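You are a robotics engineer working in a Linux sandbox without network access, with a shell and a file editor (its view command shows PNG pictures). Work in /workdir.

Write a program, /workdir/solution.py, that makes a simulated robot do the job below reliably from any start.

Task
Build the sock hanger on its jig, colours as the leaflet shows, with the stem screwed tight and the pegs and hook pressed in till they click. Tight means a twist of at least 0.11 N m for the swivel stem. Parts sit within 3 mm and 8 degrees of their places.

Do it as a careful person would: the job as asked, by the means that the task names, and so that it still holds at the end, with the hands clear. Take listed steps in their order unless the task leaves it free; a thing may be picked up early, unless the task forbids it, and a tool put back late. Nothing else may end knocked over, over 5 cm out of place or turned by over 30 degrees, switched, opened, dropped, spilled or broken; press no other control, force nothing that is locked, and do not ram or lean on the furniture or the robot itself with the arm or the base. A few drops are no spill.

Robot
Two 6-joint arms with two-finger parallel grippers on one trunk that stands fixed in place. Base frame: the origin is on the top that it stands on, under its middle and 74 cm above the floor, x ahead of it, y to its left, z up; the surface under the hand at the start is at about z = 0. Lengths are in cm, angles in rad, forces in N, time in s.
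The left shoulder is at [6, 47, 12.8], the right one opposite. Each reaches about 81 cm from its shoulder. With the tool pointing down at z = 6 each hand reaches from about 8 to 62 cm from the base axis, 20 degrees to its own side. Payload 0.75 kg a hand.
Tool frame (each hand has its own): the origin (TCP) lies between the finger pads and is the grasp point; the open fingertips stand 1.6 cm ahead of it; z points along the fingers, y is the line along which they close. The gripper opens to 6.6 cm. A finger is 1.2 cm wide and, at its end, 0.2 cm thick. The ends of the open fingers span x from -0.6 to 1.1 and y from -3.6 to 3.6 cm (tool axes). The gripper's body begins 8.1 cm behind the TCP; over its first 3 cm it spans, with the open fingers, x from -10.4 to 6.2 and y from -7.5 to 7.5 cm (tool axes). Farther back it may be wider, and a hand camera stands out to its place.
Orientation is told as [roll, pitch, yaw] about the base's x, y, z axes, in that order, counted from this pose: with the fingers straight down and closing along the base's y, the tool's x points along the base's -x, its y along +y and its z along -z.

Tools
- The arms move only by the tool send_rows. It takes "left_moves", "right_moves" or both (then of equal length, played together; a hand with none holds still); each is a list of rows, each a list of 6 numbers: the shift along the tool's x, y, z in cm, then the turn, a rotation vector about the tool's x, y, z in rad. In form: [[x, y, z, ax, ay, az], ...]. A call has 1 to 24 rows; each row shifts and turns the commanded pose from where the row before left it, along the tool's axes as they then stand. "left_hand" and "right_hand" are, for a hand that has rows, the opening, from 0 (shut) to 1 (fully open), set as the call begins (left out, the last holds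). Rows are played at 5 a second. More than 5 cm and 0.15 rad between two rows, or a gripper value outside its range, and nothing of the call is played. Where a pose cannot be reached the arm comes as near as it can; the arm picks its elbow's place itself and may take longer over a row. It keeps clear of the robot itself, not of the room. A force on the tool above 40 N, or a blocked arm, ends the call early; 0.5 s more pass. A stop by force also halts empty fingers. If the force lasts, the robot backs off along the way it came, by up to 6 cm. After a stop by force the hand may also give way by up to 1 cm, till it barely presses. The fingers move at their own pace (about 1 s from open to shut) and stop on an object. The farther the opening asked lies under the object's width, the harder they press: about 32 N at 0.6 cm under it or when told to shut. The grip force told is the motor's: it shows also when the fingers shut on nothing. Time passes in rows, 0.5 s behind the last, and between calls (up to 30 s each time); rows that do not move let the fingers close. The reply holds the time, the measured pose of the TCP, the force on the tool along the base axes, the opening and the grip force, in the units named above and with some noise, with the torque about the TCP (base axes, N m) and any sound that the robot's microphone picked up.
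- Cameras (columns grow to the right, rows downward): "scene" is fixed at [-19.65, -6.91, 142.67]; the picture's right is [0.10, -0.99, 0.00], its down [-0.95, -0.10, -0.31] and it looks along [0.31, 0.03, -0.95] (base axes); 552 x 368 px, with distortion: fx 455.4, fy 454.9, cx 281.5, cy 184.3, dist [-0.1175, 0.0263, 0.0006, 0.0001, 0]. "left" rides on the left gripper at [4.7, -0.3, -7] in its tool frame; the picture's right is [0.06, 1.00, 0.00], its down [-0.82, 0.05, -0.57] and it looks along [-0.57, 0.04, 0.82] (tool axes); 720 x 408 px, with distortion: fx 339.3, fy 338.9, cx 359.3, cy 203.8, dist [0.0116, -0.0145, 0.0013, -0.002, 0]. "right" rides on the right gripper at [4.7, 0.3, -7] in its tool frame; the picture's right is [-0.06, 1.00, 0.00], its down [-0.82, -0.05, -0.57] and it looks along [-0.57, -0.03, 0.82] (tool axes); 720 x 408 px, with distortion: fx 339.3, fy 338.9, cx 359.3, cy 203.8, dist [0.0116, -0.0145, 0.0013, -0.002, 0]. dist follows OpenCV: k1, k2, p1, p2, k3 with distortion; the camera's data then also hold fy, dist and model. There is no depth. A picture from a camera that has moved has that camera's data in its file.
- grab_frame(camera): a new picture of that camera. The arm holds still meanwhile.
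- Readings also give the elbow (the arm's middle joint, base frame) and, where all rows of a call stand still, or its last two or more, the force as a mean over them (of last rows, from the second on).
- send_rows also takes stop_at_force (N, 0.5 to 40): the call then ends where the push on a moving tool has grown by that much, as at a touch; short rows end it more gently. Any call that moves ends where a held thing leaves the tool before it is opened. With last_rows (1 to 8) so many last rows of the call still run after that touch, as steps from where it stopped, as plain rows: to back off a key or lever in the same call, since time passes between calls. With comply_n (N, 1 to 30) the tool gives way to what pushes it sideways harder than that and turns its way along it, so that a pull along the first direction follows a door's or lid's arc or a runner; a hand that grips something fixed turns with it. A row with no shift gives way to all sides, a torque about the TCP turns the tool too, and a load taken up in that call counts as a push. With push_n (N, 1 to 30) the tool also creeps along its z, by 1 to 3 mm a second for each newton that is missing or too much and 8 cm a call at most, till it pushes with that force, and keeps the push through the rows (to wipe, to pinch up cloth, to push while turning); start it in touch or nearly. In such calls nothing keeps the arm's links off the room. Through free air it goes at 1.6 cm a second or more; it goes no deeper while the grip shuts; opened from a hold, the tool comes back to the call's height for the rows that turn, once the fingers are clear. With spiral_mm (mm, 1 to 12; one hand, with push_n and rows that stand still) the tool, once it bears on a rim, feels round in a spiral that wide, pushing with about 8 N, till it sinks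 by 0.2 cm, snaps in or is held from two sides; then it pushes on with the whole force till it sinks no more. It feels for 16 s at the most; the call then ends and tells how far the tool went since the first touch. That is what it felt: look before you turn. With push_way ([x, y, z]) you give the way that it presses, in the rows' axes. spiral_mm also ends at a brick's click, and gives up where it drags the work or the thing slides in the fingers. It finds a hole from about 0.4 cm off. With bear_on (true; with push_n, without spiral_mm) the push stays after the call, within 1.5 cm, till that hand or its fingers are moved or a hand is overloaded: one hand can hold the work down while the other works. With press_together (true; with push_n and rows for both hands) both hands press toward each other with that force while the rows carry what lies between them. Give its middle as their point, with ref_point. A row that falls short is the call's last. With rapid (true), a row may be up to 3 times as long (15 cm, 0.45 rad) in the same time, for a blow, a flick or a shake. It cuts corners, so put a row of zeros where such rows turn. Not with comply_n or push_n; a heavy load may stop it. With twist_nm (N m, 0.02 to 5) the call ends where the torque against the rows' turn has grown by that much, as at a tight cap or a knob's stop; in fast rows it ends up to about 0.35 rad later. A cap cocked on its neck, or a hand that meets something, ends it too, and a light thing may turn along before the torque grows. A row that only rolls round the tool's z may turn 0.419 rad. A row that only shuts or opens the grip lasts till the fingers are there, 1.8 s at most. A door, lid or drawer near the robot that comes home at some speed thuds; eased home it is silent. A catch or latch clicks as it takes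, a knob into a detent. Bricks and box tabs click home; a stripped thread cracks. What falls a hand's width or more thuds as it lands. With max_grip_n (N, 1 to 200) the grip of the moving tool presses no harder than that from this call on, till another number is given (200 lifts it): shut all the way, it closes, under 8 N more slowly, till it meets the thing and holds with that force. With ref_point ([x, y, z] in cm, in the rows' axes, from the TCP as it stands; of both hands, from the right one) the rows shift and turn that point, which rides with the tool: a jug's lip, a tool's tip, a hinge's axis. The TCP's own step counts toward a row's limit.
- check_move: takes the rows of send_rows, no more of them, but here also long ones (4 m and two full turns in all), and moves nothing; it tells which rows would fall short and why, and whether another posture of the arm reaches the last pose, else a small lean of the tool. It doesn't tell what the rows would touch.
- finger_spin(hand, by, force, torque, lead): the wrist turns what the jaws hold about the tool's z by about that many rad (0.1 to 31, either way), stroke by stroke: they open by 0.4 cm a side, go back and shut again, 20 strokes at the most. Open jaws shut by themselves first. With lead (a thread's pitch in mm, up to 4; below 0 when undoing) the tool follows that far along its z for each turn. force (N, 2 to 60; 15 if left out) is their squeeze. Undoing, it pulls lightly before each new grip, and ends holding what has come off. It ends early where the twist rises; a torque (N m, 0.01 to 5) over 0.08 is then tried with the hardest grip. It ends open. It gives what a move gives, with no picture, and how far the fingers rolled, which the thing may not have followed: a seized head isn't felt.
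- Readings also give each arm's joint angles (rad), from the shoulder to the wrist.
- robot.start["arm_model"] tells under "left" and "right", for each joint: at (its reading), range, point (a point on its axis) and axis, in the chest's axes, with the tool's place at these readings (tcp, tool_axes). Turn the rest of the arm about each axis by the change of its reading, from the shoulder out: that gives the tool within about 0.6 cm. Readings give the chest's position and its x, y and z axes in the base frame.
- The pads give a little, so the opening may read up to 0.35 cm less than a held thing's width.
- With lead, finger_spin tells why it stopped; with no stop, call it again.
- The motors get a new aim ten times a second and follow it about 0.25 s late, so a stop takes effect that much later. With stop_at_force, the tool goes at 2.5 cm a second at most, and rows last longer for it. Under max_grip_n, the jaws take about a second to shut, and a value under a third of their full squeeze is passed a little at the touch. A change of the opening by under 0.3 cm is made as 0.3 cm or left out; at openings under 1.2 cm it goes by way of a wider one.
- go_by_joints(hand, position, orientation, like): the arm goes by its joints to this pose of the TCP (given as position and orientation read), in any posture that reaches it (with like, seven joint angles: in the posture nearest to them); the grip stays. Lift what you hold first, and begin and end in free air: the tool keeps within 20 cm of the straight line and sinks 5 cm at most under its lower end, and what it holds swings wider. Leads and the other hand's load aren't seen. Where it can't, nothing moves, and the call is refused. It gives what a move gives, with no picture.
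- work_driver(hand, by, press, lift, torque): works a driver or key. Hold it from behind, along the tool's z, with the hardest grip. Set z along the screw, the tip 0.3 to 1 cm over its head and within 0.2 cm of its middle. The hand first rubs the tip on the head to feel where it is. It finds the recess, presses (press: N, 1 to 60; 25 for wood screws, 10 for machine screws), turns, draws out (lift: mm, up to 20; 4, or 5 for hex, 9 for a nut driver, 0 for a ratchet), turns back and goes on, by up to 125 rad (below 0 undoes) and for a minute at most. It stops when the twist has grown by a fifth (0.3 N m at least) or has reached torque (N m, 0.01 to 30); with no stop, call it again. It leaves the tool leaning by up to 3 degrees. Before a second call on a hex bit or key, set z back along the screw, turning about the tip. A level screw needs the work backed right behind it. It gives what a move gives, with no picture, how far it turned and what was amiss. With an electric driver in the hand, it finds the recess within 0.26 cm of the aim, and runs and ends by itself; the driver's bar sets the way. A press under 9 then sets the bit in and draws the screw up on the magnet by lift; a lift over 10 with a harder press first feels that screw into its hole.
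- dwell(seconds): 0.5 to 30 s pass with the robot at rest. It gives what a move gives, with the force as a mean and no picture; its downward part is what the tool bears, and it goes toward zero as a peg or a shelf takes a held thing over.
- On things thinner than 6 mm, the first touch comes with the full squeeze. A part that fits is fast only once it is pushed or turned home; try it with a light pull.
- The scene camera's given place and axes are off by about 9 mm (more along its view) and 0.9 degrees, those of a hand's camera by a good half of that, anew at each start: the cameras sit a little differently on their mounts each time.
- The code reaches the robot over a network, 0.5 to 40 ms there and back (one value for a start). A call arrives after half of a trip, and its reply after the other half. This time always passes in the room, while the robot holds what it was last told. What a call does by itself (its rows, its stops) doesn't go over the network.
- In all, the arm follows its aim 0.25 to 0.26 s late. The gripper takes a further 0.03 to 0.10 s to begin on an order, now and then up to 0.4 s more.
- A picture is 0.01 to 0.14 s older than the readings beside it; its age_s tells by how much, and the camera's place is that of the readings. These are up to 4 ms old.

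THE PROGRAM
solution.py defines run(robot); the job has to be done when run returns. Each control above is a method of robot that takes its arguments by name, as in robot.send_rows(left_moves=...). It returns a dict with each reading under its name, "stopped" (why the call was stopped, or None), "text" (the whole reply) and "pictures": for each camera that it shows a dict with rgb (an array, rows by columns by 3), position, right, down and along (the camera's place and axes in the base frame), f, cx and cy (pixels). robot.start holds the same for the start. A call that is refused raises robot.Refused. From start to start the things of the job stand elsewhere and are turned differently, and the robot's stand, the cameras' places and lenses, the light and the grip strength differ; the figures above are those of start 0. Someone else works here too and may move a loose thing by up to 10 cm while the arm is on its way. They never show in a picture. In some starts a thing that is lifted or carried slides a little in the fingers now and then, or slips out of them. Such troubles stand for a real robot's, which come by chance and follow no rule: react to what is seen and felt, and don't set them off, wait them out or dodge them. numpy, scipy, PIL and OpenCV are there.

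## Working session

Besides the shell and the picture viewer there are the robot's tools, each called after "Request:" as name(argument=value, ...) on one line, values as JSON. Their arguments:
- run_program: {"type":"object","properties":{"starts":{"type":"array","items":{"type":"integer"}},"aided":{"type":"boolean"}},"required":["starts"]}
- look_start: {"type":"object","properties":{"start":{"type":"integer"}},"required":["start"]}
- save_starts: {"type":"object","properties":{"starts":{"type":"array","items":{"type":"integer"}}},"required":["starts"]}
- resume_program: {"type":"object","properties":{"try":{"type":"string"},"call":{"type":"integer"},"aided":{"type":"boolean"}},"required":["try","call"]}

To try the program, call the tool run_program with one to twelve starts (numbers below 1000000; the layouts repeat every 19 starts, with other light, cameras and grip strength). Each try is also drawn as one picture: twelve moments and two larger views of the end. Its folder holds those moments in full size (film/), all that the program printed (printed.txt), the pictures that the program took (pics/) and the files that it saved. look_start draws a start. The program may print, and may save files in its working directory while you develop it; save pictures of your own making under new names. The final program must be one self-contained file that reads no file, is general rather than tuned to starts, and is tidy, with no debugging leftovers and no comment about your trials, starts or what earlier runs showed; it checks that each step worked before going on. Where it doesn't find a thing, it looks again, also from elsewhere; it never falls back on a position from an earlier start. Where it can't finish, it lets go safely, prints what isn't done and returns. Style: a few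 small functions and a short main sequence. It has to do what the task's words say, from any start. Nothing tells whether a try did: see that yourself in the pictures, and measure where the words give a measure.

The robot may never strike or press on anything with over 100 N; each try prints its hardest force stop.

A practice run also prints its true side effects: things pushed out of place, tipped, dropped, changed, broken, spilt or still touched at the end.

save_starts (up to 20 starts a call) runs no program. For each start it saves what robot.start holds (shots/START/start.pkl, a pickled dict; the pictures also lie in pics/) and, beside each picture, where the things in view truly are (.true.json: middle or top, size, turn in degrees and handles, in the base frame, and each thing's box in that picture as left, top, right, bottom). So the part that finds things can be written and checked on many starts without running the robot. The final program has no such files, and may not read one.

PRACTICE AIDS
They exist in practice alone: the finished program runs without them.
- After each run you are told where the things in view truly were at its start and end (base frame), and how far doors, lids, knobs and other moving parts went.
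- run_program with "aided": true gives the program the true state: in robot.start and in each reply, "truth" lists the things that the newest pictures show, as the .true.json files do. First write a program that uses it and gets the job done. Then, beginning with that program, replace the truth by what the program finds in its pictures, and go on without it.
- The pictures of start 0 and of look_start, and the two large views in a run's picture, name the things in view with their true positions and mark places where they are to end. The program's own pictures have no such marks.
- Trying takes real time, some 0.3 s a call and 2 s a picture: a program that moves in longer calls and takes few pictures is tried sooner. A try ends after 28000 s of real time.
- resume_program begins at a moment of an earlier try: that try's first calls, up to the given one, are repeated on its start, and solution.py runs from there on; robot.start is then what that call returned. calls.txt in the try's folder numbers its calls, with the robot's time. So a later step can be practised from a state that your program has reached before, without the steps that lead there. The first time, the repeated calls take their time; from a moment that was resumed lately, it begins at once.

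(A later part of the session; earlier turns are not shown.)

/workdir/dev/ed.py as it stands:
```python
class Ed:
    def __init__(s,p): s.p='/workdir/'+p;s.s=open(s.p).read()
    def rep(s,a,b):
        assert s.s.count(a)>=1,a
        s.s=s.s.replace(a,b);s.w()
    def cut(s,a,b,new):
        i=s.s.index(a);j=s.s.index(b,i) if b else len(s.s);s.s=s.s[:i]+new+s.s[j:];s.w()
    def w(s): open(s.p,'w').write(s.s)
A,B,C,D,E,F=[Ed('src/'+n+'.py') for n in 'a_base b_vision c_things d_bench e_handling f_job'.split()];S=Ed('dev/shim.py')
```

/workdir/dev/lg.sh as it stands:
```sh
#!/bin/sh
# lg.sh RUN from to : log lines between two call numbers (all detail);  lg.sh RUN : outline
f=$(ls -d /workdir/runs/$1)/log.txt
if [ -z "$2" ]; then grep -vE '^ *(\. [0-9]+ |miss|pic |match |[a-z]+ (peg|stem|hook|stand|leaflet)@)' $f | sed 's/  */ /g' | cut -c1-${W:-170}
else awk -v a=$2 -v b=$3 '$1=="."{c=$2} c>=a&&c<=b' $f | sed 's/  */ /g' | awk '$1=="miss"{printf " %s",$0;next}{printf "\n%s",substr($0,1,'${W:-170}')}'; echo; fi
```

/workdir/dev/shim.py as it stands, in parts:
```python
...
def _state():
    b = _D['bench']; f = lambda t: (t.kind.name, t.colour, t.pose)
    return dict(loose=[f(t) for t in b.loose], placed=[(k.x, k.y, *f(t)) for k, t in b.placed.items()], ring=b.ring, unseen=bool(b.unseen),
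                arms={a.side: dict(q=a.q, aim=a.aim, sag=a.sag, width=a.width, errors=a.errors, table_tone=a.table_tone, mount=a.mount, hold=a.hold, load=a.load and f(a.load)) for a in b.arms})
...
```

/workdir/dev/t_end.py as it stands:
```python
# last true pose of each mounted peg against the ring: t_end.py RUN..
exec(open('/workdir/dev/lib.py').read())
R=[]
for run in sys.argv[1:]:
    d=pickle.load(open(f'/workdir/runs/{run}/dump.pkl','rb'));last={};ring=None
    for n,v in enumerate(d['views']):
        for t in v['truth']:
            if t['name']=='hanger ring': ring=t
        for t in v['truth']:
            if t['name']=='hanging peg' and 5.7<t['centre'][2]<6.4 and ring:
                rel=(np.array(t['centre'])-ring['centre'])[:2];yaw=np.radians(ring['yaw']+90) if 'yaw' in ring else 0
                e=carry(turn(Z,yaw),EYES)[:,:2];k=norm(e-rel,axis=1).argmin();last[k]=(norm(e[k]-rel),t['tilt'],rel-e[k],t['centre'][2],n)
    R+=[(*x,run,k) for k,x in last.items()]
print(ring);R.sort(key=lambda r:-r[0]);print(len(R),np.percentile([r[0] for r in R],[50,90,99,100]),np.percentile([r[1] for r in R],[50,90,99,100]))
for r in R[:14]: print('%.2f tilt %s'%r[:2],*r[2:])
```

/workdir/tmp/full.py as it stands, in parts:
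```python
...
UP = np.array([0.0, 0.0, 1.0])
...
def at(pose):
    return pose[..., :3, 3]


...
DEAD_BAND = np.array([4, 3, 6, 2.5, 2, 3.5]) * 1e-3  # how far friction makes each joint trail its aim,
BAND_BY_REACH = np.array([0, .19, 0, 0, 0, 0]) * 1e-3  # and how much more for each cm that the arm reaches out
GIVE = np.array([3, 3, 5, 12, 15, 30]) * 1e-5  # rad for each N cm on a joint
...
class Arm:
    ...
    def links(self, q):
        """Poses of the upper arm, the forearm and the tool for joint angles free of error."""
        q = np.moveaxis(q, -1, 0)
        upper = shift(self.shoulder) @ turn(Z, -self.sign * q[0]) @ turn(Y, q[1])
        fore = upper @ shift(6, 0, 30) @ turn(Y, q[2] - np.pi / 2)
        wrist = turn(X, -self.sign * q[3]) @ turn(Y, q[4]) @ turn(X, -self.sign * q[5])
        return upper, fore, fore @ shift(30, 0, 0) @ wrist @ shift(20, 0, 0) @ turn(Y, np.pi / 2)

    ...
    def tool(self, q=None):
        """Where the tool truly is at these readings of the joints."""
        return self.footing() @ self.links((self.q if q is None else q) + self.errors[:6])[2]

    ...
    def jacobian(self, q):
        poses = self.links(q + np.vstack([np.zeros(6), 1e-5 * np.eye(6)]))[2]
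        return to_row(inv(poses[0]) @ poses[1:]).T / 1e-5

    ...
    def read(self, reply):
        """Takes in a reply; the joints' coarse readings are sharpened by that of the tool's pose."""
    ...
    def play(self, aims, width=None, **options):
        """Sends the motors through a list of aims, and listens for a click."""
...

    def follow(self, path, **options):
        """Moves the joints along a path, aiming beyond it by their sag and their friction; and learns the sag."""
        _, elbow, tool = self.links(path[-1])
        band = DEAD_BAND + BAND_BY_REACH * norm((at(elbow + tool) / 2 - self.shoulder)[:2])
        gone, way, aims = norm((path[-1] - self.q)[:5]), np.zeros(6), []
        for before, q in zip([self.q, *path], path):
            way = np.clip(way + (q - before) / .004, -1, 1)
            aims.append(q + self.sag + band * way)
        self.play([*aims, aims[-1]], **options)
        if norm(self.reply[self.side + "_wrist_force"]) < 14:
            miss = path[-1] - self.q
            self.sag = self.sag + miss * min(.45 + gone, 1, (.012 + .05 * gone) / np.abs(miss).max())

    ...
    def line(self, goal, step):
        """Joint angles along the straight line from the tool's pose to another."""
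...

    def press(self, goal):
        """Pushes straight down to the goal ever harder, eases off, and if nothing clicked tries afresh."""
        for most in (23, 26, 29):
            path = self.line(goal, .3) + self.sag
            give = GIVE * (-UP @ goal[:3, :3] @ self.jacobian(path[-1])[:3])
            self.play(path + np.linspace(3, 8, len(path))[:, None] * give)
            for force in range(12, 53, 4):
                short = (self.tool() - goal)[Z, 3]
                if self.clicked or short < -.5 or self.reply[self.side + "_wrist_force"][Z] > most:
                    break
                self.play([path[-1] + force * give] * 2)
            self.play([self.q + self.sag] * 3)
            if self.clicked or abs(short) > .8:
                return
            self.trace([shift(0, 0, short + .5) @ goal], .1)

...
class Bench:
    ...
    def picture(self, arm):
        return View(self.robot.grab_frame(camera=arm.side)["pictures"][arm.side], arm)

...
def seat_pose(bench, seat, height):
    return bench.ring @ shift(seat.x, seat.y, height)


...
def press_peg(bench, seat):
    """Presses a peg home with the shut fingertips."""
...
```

```bash
cd /workdir; cat dev/mkprobe.py; ls dev/*.py | tr '\n' ' '; for r in 054_start104:"yellow peg(8.1,8.1)" 054_start97:"white peg(11.5,0.0)" 053_start78:"white peg(11.5,0.0)" 054_start99:"yellow peg(8.1,-8.1)"; do grep -F "press_peg  ${r#*:}" runs/${r%%:*}/log.txt; done; sed -n '488,494p' runs/054_start104/calls.txt | cut -c1-100;  W=170 sh dev/lg.sh 054_start95 322 356 | cut -c1-170
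```

```text
# mkprobe.py RUN ev body.py : solution.py = source + state at that event + probe(bench, robot)
exec(open('/workdir/dev/lib.py').read())
D_=Dump(sys.argv[1]);st=D_.ev[int(sys.argv[2])]['state']
open('/workdir/solution.py','w').write(src+open('/workdir/dev/shim.py').read()+'''
_ST=_pk.loads(%r)
_K={k.name:k for k in (PEG,STEM,HOOK,STAND,LEAFLET)}
def _run(robot):
    T=lambda x:Thing(_K[x[0]],x[1],x[2].copy())
    b=Bench.__new__(Bench);b.robot=robot;b.arms=[];b.move=None;b.failed=[];b.dragged={};b.begun=None;b.unseen=[];_D['bench']=b;_D['ring0']=[]
    b.fixed=[Thing(FOOT, None, shift(6, 47, 0)), Thing(FOOT, None, shift(6, -47, 0)),Thing(MAST, None, shift(-2, 0, 0)),Thing(JIG,None,_ST['ring'])]
    b.ring=_ST['ring'];b.loose=[T(x) for x in _ST['loose']];b.placed={Seat(_K[x[2]],x[3],x[0],x[1]):T(x[2:]) for x in _ST['placed']}
    for side in ('left','right'):
        a=Arm.__new__(Arm);a.robot=robot;a.side=side;a.sign=1 if side=='left' else -1;a.shoulder=np.array(%r[side]);a.clicked=False
        a.__dict__.update(_ST['arms'][side]);a.load=a.load and T(a.load);a.read(robot.start);b.arms.append(a)
    probe(b,robot)
'''%(pickle.dumps(st),{a.side:a.shoulder.tolist() for a in D_.b.arms})+open(sys.argv[3]).read())
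dev/cal0.py dev/calib0.py dev/core.py dev/e10.py dev/e2.py dev/e3.py dev/e4.py dev/e5.py dev/e6.py dev/e7.py dev/e8.py dev/e9.py dev/ed.py dev/errfit.py dev/hist.py dev/j1.py dev/kin.py dev/lib.py dev/mkprobe.py dev/p1.py dev/pics.py dev/presses.py dev/s1.py dev/sheet.py dev/shim.py dev/t_a.py dev/t_b.py dev/t_c5.py dev/t_c6.py dev/t_cf.py dev/t_col.py dev/t_end.py dev/t_end2.py dev/t_fa.py dev/t_find.py dev/t_fing.py dev/t_fl.py dev/t_fm.py dev/t_foot.py dev/t_g.py dev/t_grasp.py dev/t_i5.py dev/t_ins.py dev/t_j.py dev/t_lay.py dev/t_leaf.py dev/t_lift.py dev/t_map.py dev/t_moved.py dev/t_p3.py dev/t_p4.py dev/t_p5.py dev/t_p6.py dev/t_p7.py dev/t_ph.py dev/t_plan.py dev/t_plan2.py dev/t_plan3.py dev/t_pr.py dev/t_r1.py dev/t_rel.py dev/t_ring.py dev/t_s5.py dev/t_s6.py dev/t_see.py dev/t_sheet.py dev/t_side.py dev/t_st.py dev/t_tmp.py dev/t_tones.py dev/t_w.py dev/t_w2.py dev/t_w3.py dev/t_w4.py dev/t_w5.py dev/t_wv.py dev/t_x1.py dev/t_x2.py dev/t_zoom.py dev/vis0.py dev/x1.py dev/x2.py dev/x3.py dev/x4.py dev/x5.py dev/x6.py  > press_peg  yellow peg(8.1,8.1) call 492 ev 158
 > press_peg  white peg(11.5,0.0) call 344 ev 90
 > press_peg  white peg(11.5,0.0) call 338 ev 90
 > press_peg  yellow peg(8.1,-8.1) call 894 ev 245
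488 905.4 s send_rows
489 905.4 s grab_frame
490 906.9 s send_rows
491 908.1 s send_rows
492 909.8 s send_rows
493 915.3 s send_rows
494 916.1 s send_rows

 . 322 583.7 l 4 [35.19 -3.72 15.03] F [0.8, -0.6, 2.2] Tz -0.04 w 2.24 32.9 q [ 1.36 0.94 -1.76]   miss [ 0.04 -0.08 0.25]
 . 323 584.8 l 3 [35.12 -3.69 15.02] F [0.3, -0.9, 1.9] Tz 0.05 w 2.24 33.0 q [ 1.36 0.95 -1.76]   miss [-0.03 -0.05 0.24]
 . 324 586.0 l 3 [35.25 -3.67 14.93] F [1.3, -1.0, 1.3] Tz 0.02 w 2.24 32.7 q [ 1.36 0.94 -1.76]   miss [ 0.1 -0.03 0.15]
 > watch left view61 [arr] call 324 ev 80
 pic 63 right call 325 [ 53.23 -12.84 22.41]
 < watch red peg@[35.11 -4.32 14.18][0. 0.02 1. ] hold [0.36 0. 0.94] [-0.88 0. -0.48] TRUE-EST [ 0.15 -0.15 0.12] tilt 2/1 cpu 0.2
 . 326 587.6 l 4 [35.13 -3.6 13.55] F [0.5, 0.7, 2.3] Tz -0.07 w 2.24 33.3 q [ 1.38 0.93 -1.8 ]   miss [-0.02 0.04 0.28]
 > leave left red peg(4.2,-4.2) call 326 ev 81
 . 327 588.8 l 2 [35.13 -3.56 13.17] F [-0.7, 1.1, 0.7] Tz 0.08 w 3.33 0.1 q [ 1.38 0.93 -1.8 ] 
 . 328 590.6 l 6 [36.07 0.25 18.86] F [3.6, -4.5, -0.6] Tz 0.04 w 3.33 0.0 q [ 1.29 1.04 -1.69]   miss [ 0.13 0.07 -0.18]
 > press_peg red peg(4.2,-4.2) call 328 ev 82
 . 329 596.0 l 24 [33.8 42.93 34.85] F [2.2, -1.0, 1.7] Tz -0.09 w 3.33 0.1 q [0.01 1.7 0. ] 
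 . 330 599.9 r 17 [34.83 -4.11 17.97] F [5.1, 6.7, 2.4] Tz 0.11 w 0.74 0.0 q [-0.01 1.65 2.52] 
 . 331 601.5 r 5 [35.05 -4.32 16.05] F [4.7, 6.7, 1.6] Tz -0.03 w 0.74 0.1 q [-0.02 1.59 2.5 ]   miss [0.05 0.16 0.15]
 . 332 602.7 r 3 [35.01 -4.43 15.7 ] F [4.5, 5.2, 1.0] Tz -0.04 w 0.74 0.1 q [-0.02 1.58 2.5 ]   miss [ 0.01 0.04 -0.2 ]
 > press right arr call 332 ev 83
 . 333 606.2 r 15 [34.95 -4.57 11.38] F [0.5, -0.4, 1.0] Tz 0.04 w 0.74 0.0 q [-0.02 1.44 2.51] 
 . 334 607.1 r 2 [34.91 -4.64 11.22] F [0.7, 0.5, 3.5] Tz -0.02 w 0.74 0.1 q [-0.02 1.45 2.5 ] 
 . 335 608.0 r 2 [35.05 -4.73 11.03] F [0.5, -0.2, 4.7] Tz 0.0 w 0.7 0.1 q [-0.02 1.44 2.5 ] 
 . 336 609.0 r 2 [35.21 -4.89 10.78] F [1.8, 2.0, 6.8] Tz -0.01 w 0.7 0.1 q [-0.02 1.43 2.5 ] 
 . 337 610.1 r 3 [35.24 -4.9 10.76] F [1.9, -0.4, -0.9] Tz 0.01 w 0.74 0.1 q [-0.03 1.43 2.5 ] 
 . 338 611.6 r 5 [35.03 -4.68 11.15] F [-0.1, -0.1, -2.5] Tz -0.06 w 0.74 0.0 q [-0.02 1.44 2.51]   miss [ 0.03 -0.2 -0.13]
 . 339 612.7 r 3 [35.11 -4.62 11.18] F [0.3, -0.4, -1.4] Tz 0.01 w 0.74 0.0 q [-0.02 1.44 2.51]   miss [ 0.11 -0.14 -0.09]
 . 340 613.8 r 3 [35.01 -4.64 11.22] F [-0.8, -1.8, -2.9] Tz -0.01 w 0.74 0.1 q [-0.02 1.44 2.51]   miss [ 0.01 -0.16 -0.05]
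 . 341 615.0 r 3 [35.17 -4.41 11.39] F [0.1, 0.8, -1.3] Tz -0.02 w 0.74 0.0 q [-0.02 1.43 2.51]   miss [0.17 0.07 0.11]
 . 342 616.1 r 3 [35.07 -4.47 11.18] F [3.9, 4.9, 0.6] Tz -0.02 w 0.74 0.1 q [-0.02 1.43 2.51]   miss [ 0.07 0. -0.1 ]
 . 343 616.8 r 1 [34.94 -4.67 11.4 ] F [-2.2, -4.8, -2.0] Tz -0.05 w 0.74 0.1 q [-0.02 1.45 2.51] 
 . 344 617.7 r 2 [34.94 -4.67 11.15] F [3.0, 2.5, 3.8] Tz -0.06 w 0.74 0.0 q [-0.02 1.44 2.51] 
 . 345 618.7 r 2 [34.96 -4.7 11.04] F [0.1, -1.3, 4.4] Tz -0.03 w 0.7 0.0 q [-0.02 1.44 2.51] 
 . 346 619.6 r 2 [34.98 -4.73 11. ] F [2.0, -0.8, 7.4] Tz -0.07 w 0.7 0.1 q [-0.02 1.44 2.51] 
 . 347 620.5 r 2 [35.1 -4.79 10.93] F [3.6, 4.0, 11.8] Tz -0.08 w 0.7 0.1 q [-0.02 1.44 2.5 ] 
 . 348 621.4 r 2 [35.39 -5.01 10.5 ] F [4.8, 3.8, 10.7] Tz -0.08 w 0.67 0.0 q [-0.02 1.43 2.5 ] 
 . 349 622.5 r 3 [35.35 -4.99 10.91] F [-1.8, -3.7, -2.0] Tz -0.02 w 0.74 0.0 q [-0.02 1.45 2.5 ] 
 . 350 624.3 r 6 [34.92 -4.63 17.92] F [-1.3, -3.0, -1.6] Tz 0.03 w 0.74 0.1 q [-0.02 1.66 2.5 ]   miss [-0.08 -0.15 -0.18]
!! mount Trouble('the red peg did not click')
> clear_hands call 350 ev 84
 . 351 go_by_joints
 . 352 629.4 r 19 [ 32.92 -42.58 35.33] F [2.5, 1.3, 2.3] Tz -0.02 w 0.74 0.0 q [-0. 1.71 0.01] 
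 . 353 go_by_joints
> mount red peg(4.2,-4.2) call 353 ev 85
 > inspect red peg(4.2,-4.2) call 353 ev 86
 . 354 633.6 l 14 [30.81 3.4 14.22] F [-0.1, -0.4, 2.4] Tz 0.03 w 6.59 0.0 q [ 0.26 0.75 -0.1 ] 
 pic 64 left call 355 [27.42 9.51 17.64]
 . 356 637.2 l 15 [33.91 43.24 34.46] F [-0.4, 0.7, -2.6] Tz -0.04 w 6.59 0.0 q [ 0.01 1.69 -0. ] 
```

```bash
cd /workdir; export OMP_NUM_THREADS=1; python - <<'E'
exec(open('dev/ed.py').read())
A.cut('''    def press(self, goal):''','''            self.play([self.q + self.sag] * 3)''','''    def press(self, goal):
        """Pushes down to the goal ever harder without straying, eases off, and if nothing clicked tries afresh."""
        for most in (23, 26, 29):
            path = self.line(goal, .3) + self.sag
            slope = self.jacobian(path[-1])
            give, steer = GIVE * (-UP @ goal[:3, :3] @ slope[:3]), inv(slope)[:, :3] @ goal[:2, :3].T
            self.play(path + np.linspace(3, 8, len(path))[:, None] * give)
            touch, strayed = at(self.tool())[:2], np.zeros(2)
            for force in range(11, 53, 3):
                short = (self.tool() - goal)[Z, 3]
                if self.clicked or short < -.5 or self.reply[self.side + "_wrist_force"][Z] > most:
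                    break
                strayed = np.clip(strayed + 1.3 * (at(self.tool())[:2] - touch), -.35, .35)
                self.play([path[-1] + force * give - steer @ strayed] * 2)
''')
E
cat > dev/q_press.py <<'E'
def probe(b, robot):
    seat = list(b.placed)[-1]
    press_peg(b, seat); b.picture(b.arms[0]); b.picture(b.arms[1]); p = at(seat_pose(b, seat, 6))
    print([(t['centre'], t['tilt']) for t in _D['truth'] if t['name'] == 'hanging peg' and norm(t['centre'] - p) < 5], [a.clicked for a in b.arms])
E
sed -i "s/press_peg(b, seat); b.picture(b.arms\[0\]); b.picture(b.arms\[1\]);/press_peg(b, seat); b.picture(b.move.arm);/" dev/q_press.py; python dev/mkprobe.py 054_start97 90 dev/q_press.py
```

```text
(no output)
```

Request:
resume_program(try="054_start97", call=344, aided=true)

```text
start 97: the program ran to its end; ended at 657 s after 22 calls; force stops 0; side effects: none; picture: runs/055_start97/film.png
truly, at the start (base frame, cm): hanging peg middle [19.1, 30.2, 0.8], turned -51.0 degrees; hanging peg middle [50.0, -12.6, 0.8], turned 113.0 degrees; hanging peg middle [39.7, 21.1, 0.8], turned -151.0 degrees; hanging peg middle [51.0, -2.9, 0.8], turned -136.0 degrees; hanging peg middle [17.8, -5.3, 0.8], turned 95.0 degrees; hanging peg middle [37.9, 43.5, 0.8], turned 118.0 degrees; hanging peg middle [20.3, -25.2, 0.8], turned 96.0 degrees; hanging peg middle [21.4, 43.5, 0.8], turned 102.0 degrees; hanging peg middle [18.2, 36.6, 0.8], turned -56.0 degrees; hanging peg middle [31.8, -13.4, 1.0], turned -56.0 degrees; hanging peg middle [50.8, 36.4, 0.8], turned -143.0 degrees; hanging peg middle [40.5, -12.0, 0.9], turned -39.0 degrees; swivel stem middle [42.8, 32.0, 10.5], turned -90.0 degrees; swivel hook middle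 [42.8, -22.0, 12.1], turned -90.0 degrees; hanger ring middle [36.0, 5.0, 8.9], turned -90.0 degrees; peg stand middle [34.5, 32.0, 4.3], turned -90.0 degrees
truly, at the end (base frame, cm): hanging peg middle [19.1, 30.2, 0.8], turned -51.0 degrees; hanging peg middle [47.8, 3.6, 9.8], turned -174.0 degrees; hanging peg middle [51.0, -2.9, 0.8], turned -136.0 degrees; hanging peg middle [17.8, -5.3, 0.8], turned 95.0 degrees; hanging peg middle [37.9, 43.5, 0.8], turned 118.0 degrees; hanging peg middle [20.3, -25.2, 0.8], turned 96.0 degrees; hanging peg middle [21.4, 43.5, 0.8], turned 102.0 degrees; hanging peg middle [40.3, 0.7, 6.1], turned 74.0 degrees; hanging peg middle [31.9, 9.2, 6.0], turned -64.0 degrees; hanging peg middle [40.3, 9.2, 6.0], turned -168.0 degrees; hanging peg middle [31.8, 0.7, 6.0], turned 22.0 degrees; swivel stem middle [42.8, 32.0, 10.5], turned -90.0 degrees; swivel hook middle [42.8, -22.1, 12.1], turned -90.0 degrees; hanger ring middle [36.1, 4.9, 8.9], turned -90.0 degrees; leaflet middle [72.1, 9.7, 13.3], turned -91.0 degrees; peg stand middle [34.5, -22.1, 4.3], turned -90.0 degrees
[([47.8, 3.6, 9.8], 38)] [False, False]
calls 22 pics 1 real 25 cpu 1
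```

```bash
cd /workdir; sed 's/  */ /g' runs/055_start97/log.txt | cut -c1-160; W=160 sh dev/lg.sh 054_start97 338 346
```

```text
> press_peg white peg(11.5,0.0) call 0 ev 0
 . 1 628.9 r 19 [ 34.1 -43.13 35.09] F [3.0, 1.0, 2.8] Tz -0.02 w 3.34 0.0 q [-0.01 1.7 0. ] 
 . 2 633.7 l 21 [48.02 4.76 14.33] F [-4.7, 4.7, -1.5] Tz -0.02 w 0.86 0.1 q [-0.01 1.1 -0.02] 
 . 3 635.3 l 5 [48.24 4.69 12.67] F [3.2, -1.8, 1.4] Tz -0.02 w 0.86 0.1 q [-0.02 1.01 -0.01] 
 miss [0.16 0.09 0.27]
 . 4 636.6 l 4 [48.18 4.62 12.39] F [1.1, -0.9, 1.0] Tz -0.03 w 0.86 0.1 q [-0.02 1. -0.01] 
 miss [ 0.09 0.01 -0.01]
 > press left arr call 4 ev 1
 . 5 637.8 l 3 [48.01 4.93 11.06] F [0.0, 0.9, 2.7] Tz -0.01 w 0.86 0.0 q [-0.03 0.99 -0. ] 
 . 6 638.9 l 3 [48. 4.97 11.02] F [-0.2, 1.6, -0.1] Tz -0.01 w 0.86 0.1 q [-0.03 1. -0. ] 
 . 7 640.5 l 5 [48.16 4.79 11.16] F [0.6, 0.9, -1.6] Tz 0.01 w 0.86 0.0 q [-0.02 0.98 -0. ] 
 miss [ 0.07 0.19 -0.4 ]
 . 8 641.9 l 4 [48.12 4.5 11.54] F [3.6, -3.1, -1.3] Tz -0.01 w 0.86 0.1 q [-0.02 0.98 -0. ] 
 miss [ 0.03 -0.1 -0.02]
 . 9 642.9 l 2 [47.94 4.62 11.51] F [-1.3, 1.8, -0.7] Tz -0.01 w 0.86 0.1 q [-0.02 0.99 -0.01] 
 miss [-0.15 0.02 -0.05]
 . 10 644.1 l 3 [48.06 4.51 11.59] F [-1.2, 1.2, 0.0] Tz 0.01 w 0.86 0.0 q [-0.02 0.98 -0.01] 
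 miss [-0.02 -0.09 0.03]
 . 11 644.8 l 1 [47.95 4.67 11.49] F [-0.9, 0.2, 0.2] Tz -0.05 w 0.86 0.0 q [-0.02 0.99 -0.01] 
 . 12 645.8 l 2 [47.75 5. 10.99] F [2.1, -0.7, 4.9] Tz 0.0 w 0.84 0.1 q [-0.02 1. -0.01] 
 . 13 646.9 l 3 [47.7 5.07 10.91] F [-0.4, 1.6, -0.8] Tz 0.03 w 0.86 0.2 q [-0.02 1. -0.01] 
 . 14 648.2 l 4 [48.12 4.73 11.34] F [-1.5, 2.2, -0.9] Tz -0.04 w 0.86 0.1 q [-0.02 0.98 -0.01] 
 miss [ 0.04 0.13 -0.15]
 . 15 649.4 l 3 [48.09 4.68 11.44] F [-2.0, 3.5, -2.0] Tz -0.07 w 0.86 0.1 q [-0.02 0.98 -0.01] 
 miss [ 0.01 0.08 -0.06]
 . 16 650.1 l 1 [47.93 4.81 11.37] F [-3.4, 3.6, -0.6] Tz -0.03 w 0.86 0.1 q [-0.02 1. -0.01] 
 . 17 651.1 l 2 [47.87 4.93 11.08] F [0.6, 1.0, 4.4] Tz -0.06 w 0.84 0.1 q [-0.02 0.99 -0.01] 
 . 18 652.2 l 3 [47.96 4.85 11.18] F [1.2, -1.1, 0.8] Tz -0.01 w 0.86 0.1 q [-0.02 0.99 -0.01] 
 . 19 653.8 l 5 [48.23 4.55 11.9 ] F [-0.3, 1.4, -0.4] Tz -0.06 w 0.86 0.1 q [-0.02 0.99 -0. ] 
 miss [ 0.15 -0.06 0.31]
 . 20 655.2 l 4 [48.11 4.58 11.54] F [4.3, -4.2, 1.1] Tz 0.05 w 0.86 0.1 q [-0.02 0.98 -0.01] 
 miss [ 0.02 -0.02 -0.04]
 . 21 656.5 l 4 [48.04 4.6 14.24] F [0.4, -1.4, -2.8] Tz -0.01 w 0.86 0.0 q [-0.02 1.08 -0.01] 
 miss [-0.05 -0.01 -0.35]
pic 0 left call 22 [42.56 9.9 18.02]

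 . 338 616.8 r 3 [47.73 4.45 14.57] F [-3.4, -5.4, -1.3] Tz -0.01 w 2.23 33.2 q [-0.63 0.83 0.95]   miss [-0.03 -0.06 -0.07]
 > watch right view64 [arr] call 338 ev 88
 pic 66 left call 339 [40.24 23.27 22.29]
 < watch white peg@[48. 4.56 14.03][-0.01 -0. 1. ] hold [ 0.21 -0. 0.58] [-0.74 0. -0.67] TRUE-EST [-0.07 -0.04 0.07] tilt 1/1 cpu 0.2
 . 340 618.7 r 5 [47.86 4.57 13.96] F [-1.7, -1.2, 5.1] Tz -0.07 w 2.23 33.1 q [-0.66 0.8 0.98]   miss [0.11 0.06 0.81]
 . 341 620.1 r 4 [47.94 4.6 13.95] F [-2.2, -0.4, 8.8] Tz -0.07 w 2.23 33.1 q [-0.67 0.79 0.99]   miss [0.18 0.1 0.8 ]
 . 342 621.6 r 4 [47.94 4.56 13.94] F [1.9, 3.6, 11.0] Tz -0.03 w 2.23 32.8 q [-0.68 0.79 1. ]   miss [0.19 0.05 0.79]
 > leave right white peg(11.5,0.0) call 342 ev 89
 . 343 622.7 r 2 [47.67 4.34 12.47] F [-0.6, -0.7, 0.9] Tz 0.03 w 3.34 0.1 q [-0.66 0.79 1. ] 
 . 344 624.5 r 6 [44.9 3.45 19.02] F [3.0, 4.3, 0.0] Tz -0.01 w 3.34 0.1 q [-0.62 0.92 0.94]   miss [ 0.19 0.01 -0.14]
 > press_peg white peg(11.5,0.0) call 344 ev 90
 . 345 628.9 r 19 [ 34.08 -43.15 35.01] F [3.4, 1.5, 2.9] Tz -0.05 w 3.34 0.1 q [-0.01 1.7 0. ] 
 . 346 634.4 l 24 [47.22 6.52 17.82] F [-4.9, 4.9, -3.1] Tz 0.04 w 0.86 0.1 q [ 0.16 1.24 -1.39] 
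```

View /workdir/runs/055_start97/film.png

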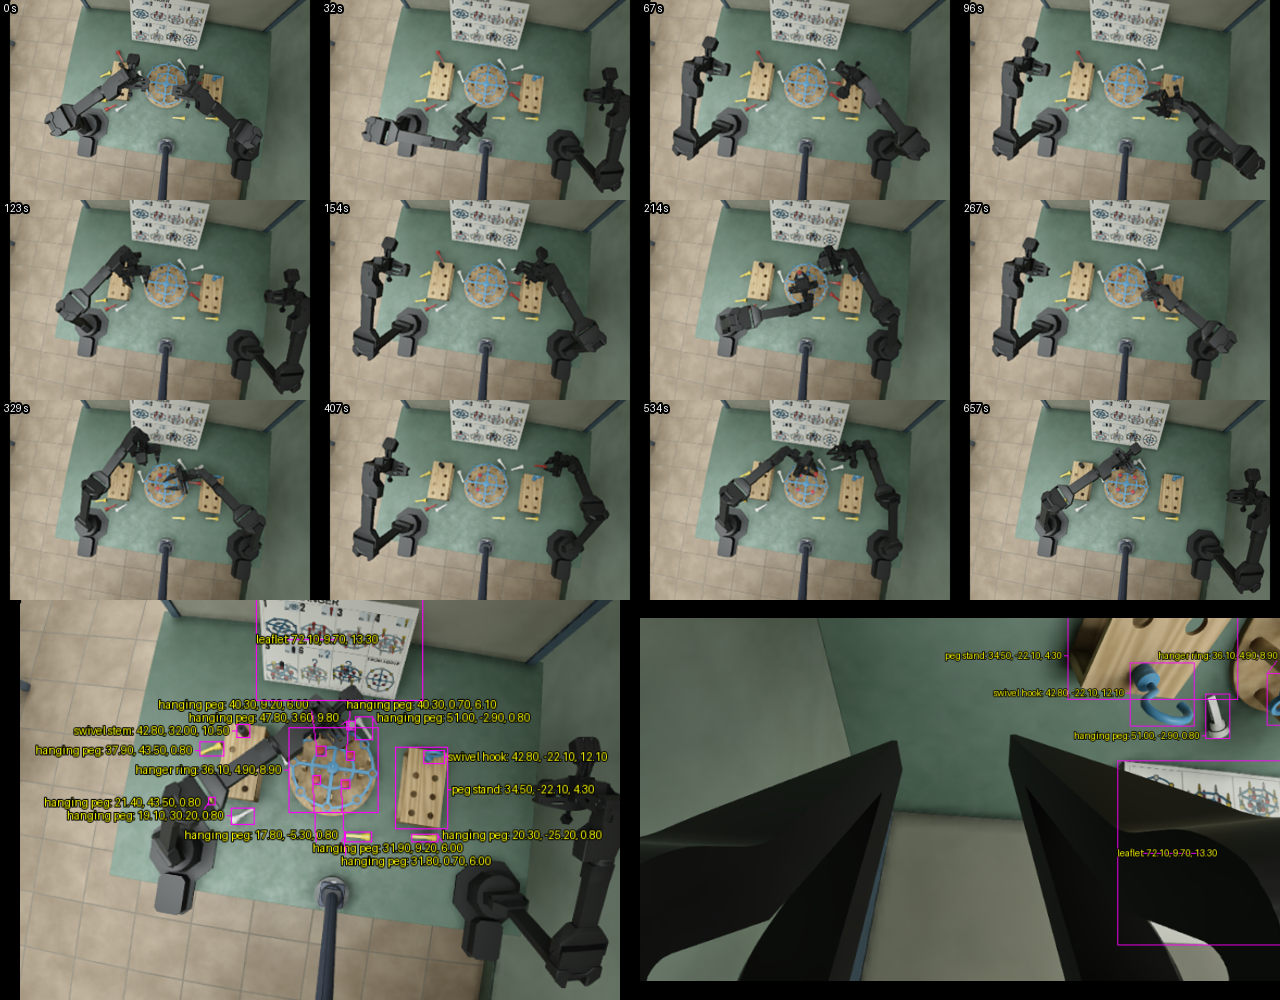

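```bash
cd /workdir; export OMP_NUM_THREADS=1; sed -i 's/    seat = list(b.placed)\[-1\]/    seat = list(b.placed)[-1]; b.placed[seat].pose[Z, 3] = 13.5/' dev/q_press.py; sed -i 's/f = lambda t: (t.kind.name, t.colour, t.pose)/f = lambda t: (t.kind.name, t.colour, t.pose.copy())/' dev/shim.py; python dev/mkprobe.py 054_start97 90 dev/q_press.py
```

```text
(no output)
```

Request:
resume_program(try="054_start97", call=344, aided=true)

```text
start 97: the program ran to its end; ended at 645 s after 9 calls; force stops 0; side effects: none; picture: runs/056_start97/film.png
truly, at the start (base frame, cm): hanging peg middle [19.1, 30.2, 0.8], turned -51.0 degrees; hanging peg middle [50.0, -12.6, 0.8], turned 113.0 degrees; hanging peg middle [39.7, 21.1, 0.8], turned -151.0 degrees; hanging peg middle [51.0, -2.9, 0.8], turned -136.0 degrees; hanging peg middle [17.8, -5.3, 0.8], turned 95.0 degrees; hanging peg middle [37.9, 43.5, 0.8], turned 118.0 degrees; hanging peg middle [20.3, -25.2, 0.8], turned 96.0 degrees; hanging peg middle [21.4, 43.5, 0.8], turned 102.0 degrees; hanging peg middle [18.2, 36.6, 0.8], turned -56.0 degrees; hanging peg middle [31.8, -13.4, 1.0], turned -56.0 degrees; hanging peg middle [50.8, 36.4, 0.8], turned -143.0 degrees; hanging peg middle [40.5, -12.0, 0.9], turned -39.0 degrees; swivel stem middle [42.8, 32.0, 10.5], turned -90.0 degrees; swivel hook middle [42.8, -22.0, 12.1], turned -90.0 degrees; hanger ring middle [36.0, 5.0, 8.9], turned -90.0 degrees; peg stand middle [34.5, 32.0, 4.3], turned -90.0 degrees
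truly, at the end (base frame, cm): hanging peg middle [19.1, 30.2, 0.8], turned -51.0 degrees; hanging peg middle [47.5, 4.9, 6.1], turned -171.0 degrees; hanging peg middle [51.0, -2.9, 0.8], turned -136.0 degrees; hanging peg middle [17.8, -5.3, 0.8], turned 95.0 degrees; hanging peg middle [37.9, 43.5, 0.8], turned 118.0 degrees; hanging peg middle [20.3, -25.2, 0.8], turned 96.0 degrees; hanging peg middle [40.3, 0.8, 6.1], turned 75.0 degrees; hanging peg middle [31.8, 9.3, 6.0], turned -63.0 degrees; hanging peg middle [40.2, 9.2, 6.0], turned -168.0 degrees; hanging peg middle [31.7, 0.8, 6.0], turned 22.0 degrees; swivel stem middle [42.8, 32.0, 10.5], turned -90.0 degrees; swivel hook middle [42.8, -22.1, 12.1], turned -90.0 degrees; hanger ring middle [36.0, 5.0, 8.9], turned -90.0 degrees; leaflet middle [72.1, 9.7, 13.3], turned -91.0 degrees; peg stand middle [34.5, 32.0, 4.3], turned -90.0 degrees; peg stand middle [34.5, -22.1, 4.3], turned -90.0 degrees
[([47.5, 4.9, 6.1], 3)] [True, False]
calls 9 pics 1 real 17 cpu 0
```

```bash
cd /workdir; sed 's/  */ /g' runs/056_start97/log.txt | cut -c1-140
```

```text
> press_peg white peg(11.5,0.0) call 0 ev 0
 . 1 628.9 r 19 [ 34.05 -43.12 35.08] F [2.9, 1.1, 2.8] Tz -0.01 w 3.34 0.0 q [-0. 1.69 0. ] 
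 . 2 634.3 l 24 [51.11 5.78 21.45] F [-5.6, 4.7, -2.7] Tz 0.05 w 0.86 0.1 q [ 0.08 1.17 -1.38] 
 . 3 635.6 l 4 [47.8 4.82 18.68] F [1.3, -0.7, 1.9] Tz 0.05 w 0.86 0.0 q [-0.01 1.23 -1.58] 
 . 4 637.2 l 5 [47.94 4.62 16.67] F [5.2, -5.0, 1.4] Tz -0.03 w 0.86 0.1 q [-0.02 1.15 -1.58] 
 miss [ 0.13 0.02 -0.03]
 > press left arr call 4 ev 1
 . 5 641.4 l 18 [47.87 4.81 11.94] F [-2.0, 2.6, 7.2] Tz 0.05 w 0.82 0.1 q [-0.02 0.98 -1.58] 
 . 6 642.3 l 2 [47.83 4.89 11.61] F [1.4, 1.4, 8.3] Tz 0.07 w 0.77 0.0 q [-0.03 0.98 -1.57] HEARD snap 
 . 7 643.5 l 3 [47.87 4.84 11.62] F [1.0, -0.8, 1.8] Tz -0.03 w 0.84 0.0 q [-0.03 0.97 -1.58] 
 . 8 645.2 l 6 [47.72 4.67 18.82] F [-4.3, 3.2, -2.2] Tz 0.08 w 0.86 0.0 q [-0.02 1.21 -1.58] 
 miss [-0.09 0.07 -0.09]
pic 0 left call 9 [49.33 10.44 24.76]
```

```bash
cd /workdir; export OMP_NUM_THREADS=1; python - <<'E'
exec(open('dev/ed.py').read())
A.cut('''    def follow(self, path, **options):''','''        if norm(self.reply[self.side + "_wrist_force"]) < 14:''','''    def aims_for(self, path):
        """Aims that lie beyond a path of the joints by their sag and their friction."""
        _, elbow, tool = self.links(path[-1])
        band = DEAD_BAND + BAND_BY_REACH * norm((at(elbow + tool) / 2 - self.shoulder)[:2])
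        way, aims = np.zeros(6), []
        for before, q in zip([self.q, *path], path):
            way = np.clip(way + (q - before) / .004, -1, 1)
            aims.append(q + self.sag + band * way)
        return aims

    def follow(self, path, **options):
        """Moves the joints along a path, and learns their sag."""
        gone, aims = norm((path[-1] - self.q)[:5]), self.aims_for(path)
        self.play([*aims, aims[-1]], **options)
''')
A.cut('''    def press(self, goal):''','''            self.play([self.q + self.sag] * 3)''','''    def press(self, goal):
        """Pushes straight down to the goal ever harder, eases off, and if nothing clicked tries afresh."""
        for most in (23, 26, 29):
            aims = self.aims_for(self.line(goal, .3))
            give = GIVE * (-UP @ goal[:3, :3] @ self.jacobian(aims[-1])[:3])
            self.play(aims)
            for force in range(4, 49, 4):
                short = (self.tool() - goal)[Z, 3]
                if self.clicked or short < -.5 or self.reply[self.side + "_wrist_force"][Z] > most:
                    break
                self.play([aims[-1] + force * give] * 2)
''')
E
python dev/mkprobe.py 054_start97 90 dev/q_press.py
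```

```text
(no output)
```

Request:
resume_program(try="054_start97", call=344, aided=true)

```text
start 97: the program ran to its end; ended at 647 s after 11 calls; force stops 0; side effects: none; picture: runs/057_start97/film.png
truly, at the start (base frame, cm): hanging peg middle [19.1, 30.2, 0.8], turned -51.0 degrees; hanging peg middle [50.0, -12.6, 0.8], turned 113.0 degrees; hanging peg middle [39.7, 21.1, 0.8], turned -151.0 degrees; hanging peg middle [51.0, -2.9, 0.8], turned -136.0 degrees; hanging peg middle [17.8, -5.3, 0.8], turned 95.0 degrees; hanging peg middle [37.9, 43.5, 0.8], turned 118.0 degrees; hanging peg middle [20.3, -25.2, 0.8], turned 96.0 degrees; hanging peg middle [21.4, 43.5, 0.8], turned 102.0 degrees; hanging peg middle [18.2, 36.6, 0.8], turned -56.0 degrees; hanging peg middle [31.8, -13.4, 1.0], turned -56.0 degrees; hanging peg middle [50.8, 36.4, 0.8], turned -143.0 degrees; hanging peg middle [40.5, -12.0, 0.9], turned -39.0 degrees; swivel stem middle [42.8, 32.0, 10.5], turned -90.0 degrees; swivel hook middle [42.8, -22.0, 12.1], turned -90.0 degrees; hanger ring middle [36.0, 5.0, 8.9], turned -90.0 degrees; peg stand middle [34.5, 32.0, 4.3], turned -90.0 degrees
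truly, at the end (base frame, cm): hanging peg middle [19.1, 30.2, 0.8], turned -51.0 degrees; hanging peg middle [47.5, 5.0, 6.0], turned -171.0 degrees; hanging peg middle [51.0, -2.9, 0.8], turned -136.0 degrees; hanging peg middle [17.8, -5.3, 0.8], turned 95.0 degrees; hanging peg middle [37.9, 43.5, 0.8], turned 118.0 degrees; hanging peg middle [20.3, -25.2, 0.8], turned 96.0 degrees; hanging peg middle [40.3, 0.8, 6.1], turned 74.0 degrees; hanging peg middle [31.8, 9.3, 6.0], turned -64.0 degrees; hanging peg middle [40.2, 9.3, 6.0], turned -168.0 degrees; hanging peg middle [31.7, 0.8, 6.0], turned 22.0 degrees; swivel stem middle [42.8, 32.0, 10.5], turned -90.0 degrees; swivel hook middle [42.8, -22.1, 12.1], turned -90.0 degrees; hanger ring middle [36.0, 5.0, 8.9], turned -90.0 degrees; leaflet middle [72.1, 9.7, 13.3], turned -91.0 degrees; peg stand middle [34.5, -22.1, 4.3], turned -90.0 degrees; peg stand middle [34.5, 32.0, 4.3], turned -90.0 degrees
[([47.5, 5.0, 6.0], 2)] [True, False]
calls 11 pics 1 real 21 cpu 1
```

```bash
cd /workdir; sed 's/  */ /g' runs/057_start97/log.txt | cut -c1-140
```

```text
> press_peg white peg(11.5,0.0) call 0 ev 0
 . 1 628.9 r 19 [ 34.05 -43.12 35.08] F [2.9, 1.1, 2.8] Tz -0.01 w 3.34 0.0 q [-0. 1.69 0. ] 
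 . 2 634.3 l 24 [51.08 5.75 21.44] F [-5.6, 4.6, -2.7] Tz 0.05 w 0.86 0.1 q [ 0.08 1.17 -1.38] 
 . 3 635.6 l 4 [47.86 4.9 18.59] F [2.0, -1.2, 1.9] Tz 0.04 w 0.86 0.0 q [-0.01 1.23 -1.58] 
 . 4 637.2 l 5 [47.87 4.54 16.67] F [5.4, -5.3, 1.3] Tz -0.03 w 0.86 0.1 q [-0.02 1.14 -1.57] 
 miss [ 0.07 -0.07 -0.03]
 > press left arr call 4 ev 1
 . 5 641.4 l 18 [47.93 4.22 12.46] F [0.4, -0.2, 5.9] Tz -0.01 w 0.84 0.1 q [-0.02 0.98 -1.58] 
 . 6 642.3 l 2 [47.92 4.28 12.35] F [0.0, 1.1, 9.5] Tz 0.02 w 0.82 0.0 q [-0.02 0.97 -1.58] 
 . 7 643.2 l 2 [47.86 4.46 11.87] F [3.3, -1.6, 11.6] Tz 0.03 w 0.77 0.0 q [-0.02 0.97 -1.58] 
 . 8 644.2 l 2 [47.8 4.62 11.54] F [1.4, -1.3, 12.6] Tz -0.01 w 0.72 0.0 q [-0.02 0.97 -1.58] HEARD snap 
 . 9 645.3 l 3 [47.86 4.56 11.56] F [0.5, 0.4, 1.4] Tz -0.01 w 0.84 0.0 q [-0.02 0.97 -1.58] 
 . 10 647.1 l 6 [47.86 4.51 18.02] F [0.1, 0.0, -2.7] Tz 0.03 w 0.86 0.0 q [-0.02 1.21 -1.58] 
 miss [ 0.05 -0.09 -0.88]
pic 0 left call 11 [49.49 10.25 24. ]
```

```bash
cd /workdir; export OMP_NUM_THREADS=1; python - <<'E'
exec(open('dev/ed.py').read())
A.rep('''            self.play(aims)
            for force in range(4, 49, 4):''','''            self.play(aims + np.linspace(0, 3, len(aims))[:, None] * give)
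            for force in range(7, 48, 4):''')
E
W=170 sh dev/lg.sh 054_start96 803 852 | grep -v "^ \. " | cut -c1-170; R="054_start96"; C=black python dev/t_w5.py $R | tail -5
```

```text
 < fetch left cpu 1.1
 > set_in left black stem(0.0,0.0) call 805 ev 231
 > come_near left black stem(0.0,0.0) call 805 ev 232
 pic 145 right call 808 [ 17.44 -13.11 31.93]
 < come_near view145 cpu 0.4
 > watch left view145 call 809 ev 233
 pic 146 right call 810 [ 17.41 -13.08 31.81]
 < watch black stem@[36.03 -4.4 15.61][-0.01 0.03 1. ] hold [0.03 0. 0.63] [-0.41 0. -0.91] TRUE-EST [-0.04 -0.08 -0.21] tilt 1/2 cpu 0.1
 > watch left view145 [] call 814 ev 234
 pic 147 right call 815 [ 17.43 -13.06 31.71]
 !! watch Trouble('the black stem is not seen in the fingers')
 > come_near left black stem(0.0,0.0) call 816 ev 235
 pic 148 right call 820 [ 17.57 -12.94 32.03]
 < come_near view148 cpu 0.4
 > watch left view148 call 822 ev 236
 pic 149 right call 823 [ 17.56 -12.93 31.89]
 < watch black stem@[36.26 -4.5 15.53][-0.01 0.04 1. ] hold [0.02 0. 0.65] [-0.38 0. -0.93] TRUE-EST [-0.07 -0.07 -0.23] tilt 1/2 cpu 0.1
 > watch left view148 [] call 826 ev 237
 pic 150 right call 827 [ 17.52 -12.91 31.82]
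 !! watch Trouble('the black stem is not seen in the fingers')
 > come_near left black stem(0.0,0.0) call 828 ev 238
 pic 151 right call 832 [ 17.72 -12.54 32.37]
 < come_near view151 cpu 0.4
 > watch left view151 call 835 ev 239
 pic 152 right call 836 [ 17.7 -12.53 32.23]
 < watch black stem@[36.14 -4.35 15.39][-0.01 0.03 1. ] hold [0.06 0. 0.62] [-0.35 -0. -0.94] TRUE-EST [-0.04 -0.13 -0.19] tilt 0/2 cpu 0.1
 > watch left view151 [] call 842 ev 240
 pic 153 right call 843 [ 17.68 -12.5 32.15]
 !! watch Trouble('the black stem is not seen in the fingers')
 > come_near left black stem(0.0,0.0) call 844 ev 241
 pic 154 right call 848 [ 17.77 -12.7 31.84]
 < come_near view154 cpu 0.5
 > watch left view154 call 850 ev 242
 pic 155 right call 851 [ 17.74 -12.67 31.71]
 !! watch Trouble('the black stem is not seen in the fingers')
 !! set_in Trouble('the black stem is not seen in the fingers')
!! mount Trouble('the black stem is not seen in the fingers')
> clear_hands call 851 ev 243
 > lay_down left call 852 ev 244
black   0 n  5 fail 1 mean [ 0.05 -0.05 -0.17  0.75] sd [0.06 0.02 0.05 0.93] max [0.12 0.08 0.23 1.91]
black   1 n  4 fail 3 mean [ 0.05 -0.04 -0.19  1.15] sd [0.09 0.02 0.1  1.66] max [0.13 0.06 0.32 2.56]
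true - planned hold at first look (x,z): pct [[-0.6  -0.56 -0.42 -0.24 -0.06  0.08  0.12]
 [ 0.11  0.12  0.13  0.15  0.16  0.18  0.18]]
4 odd
```

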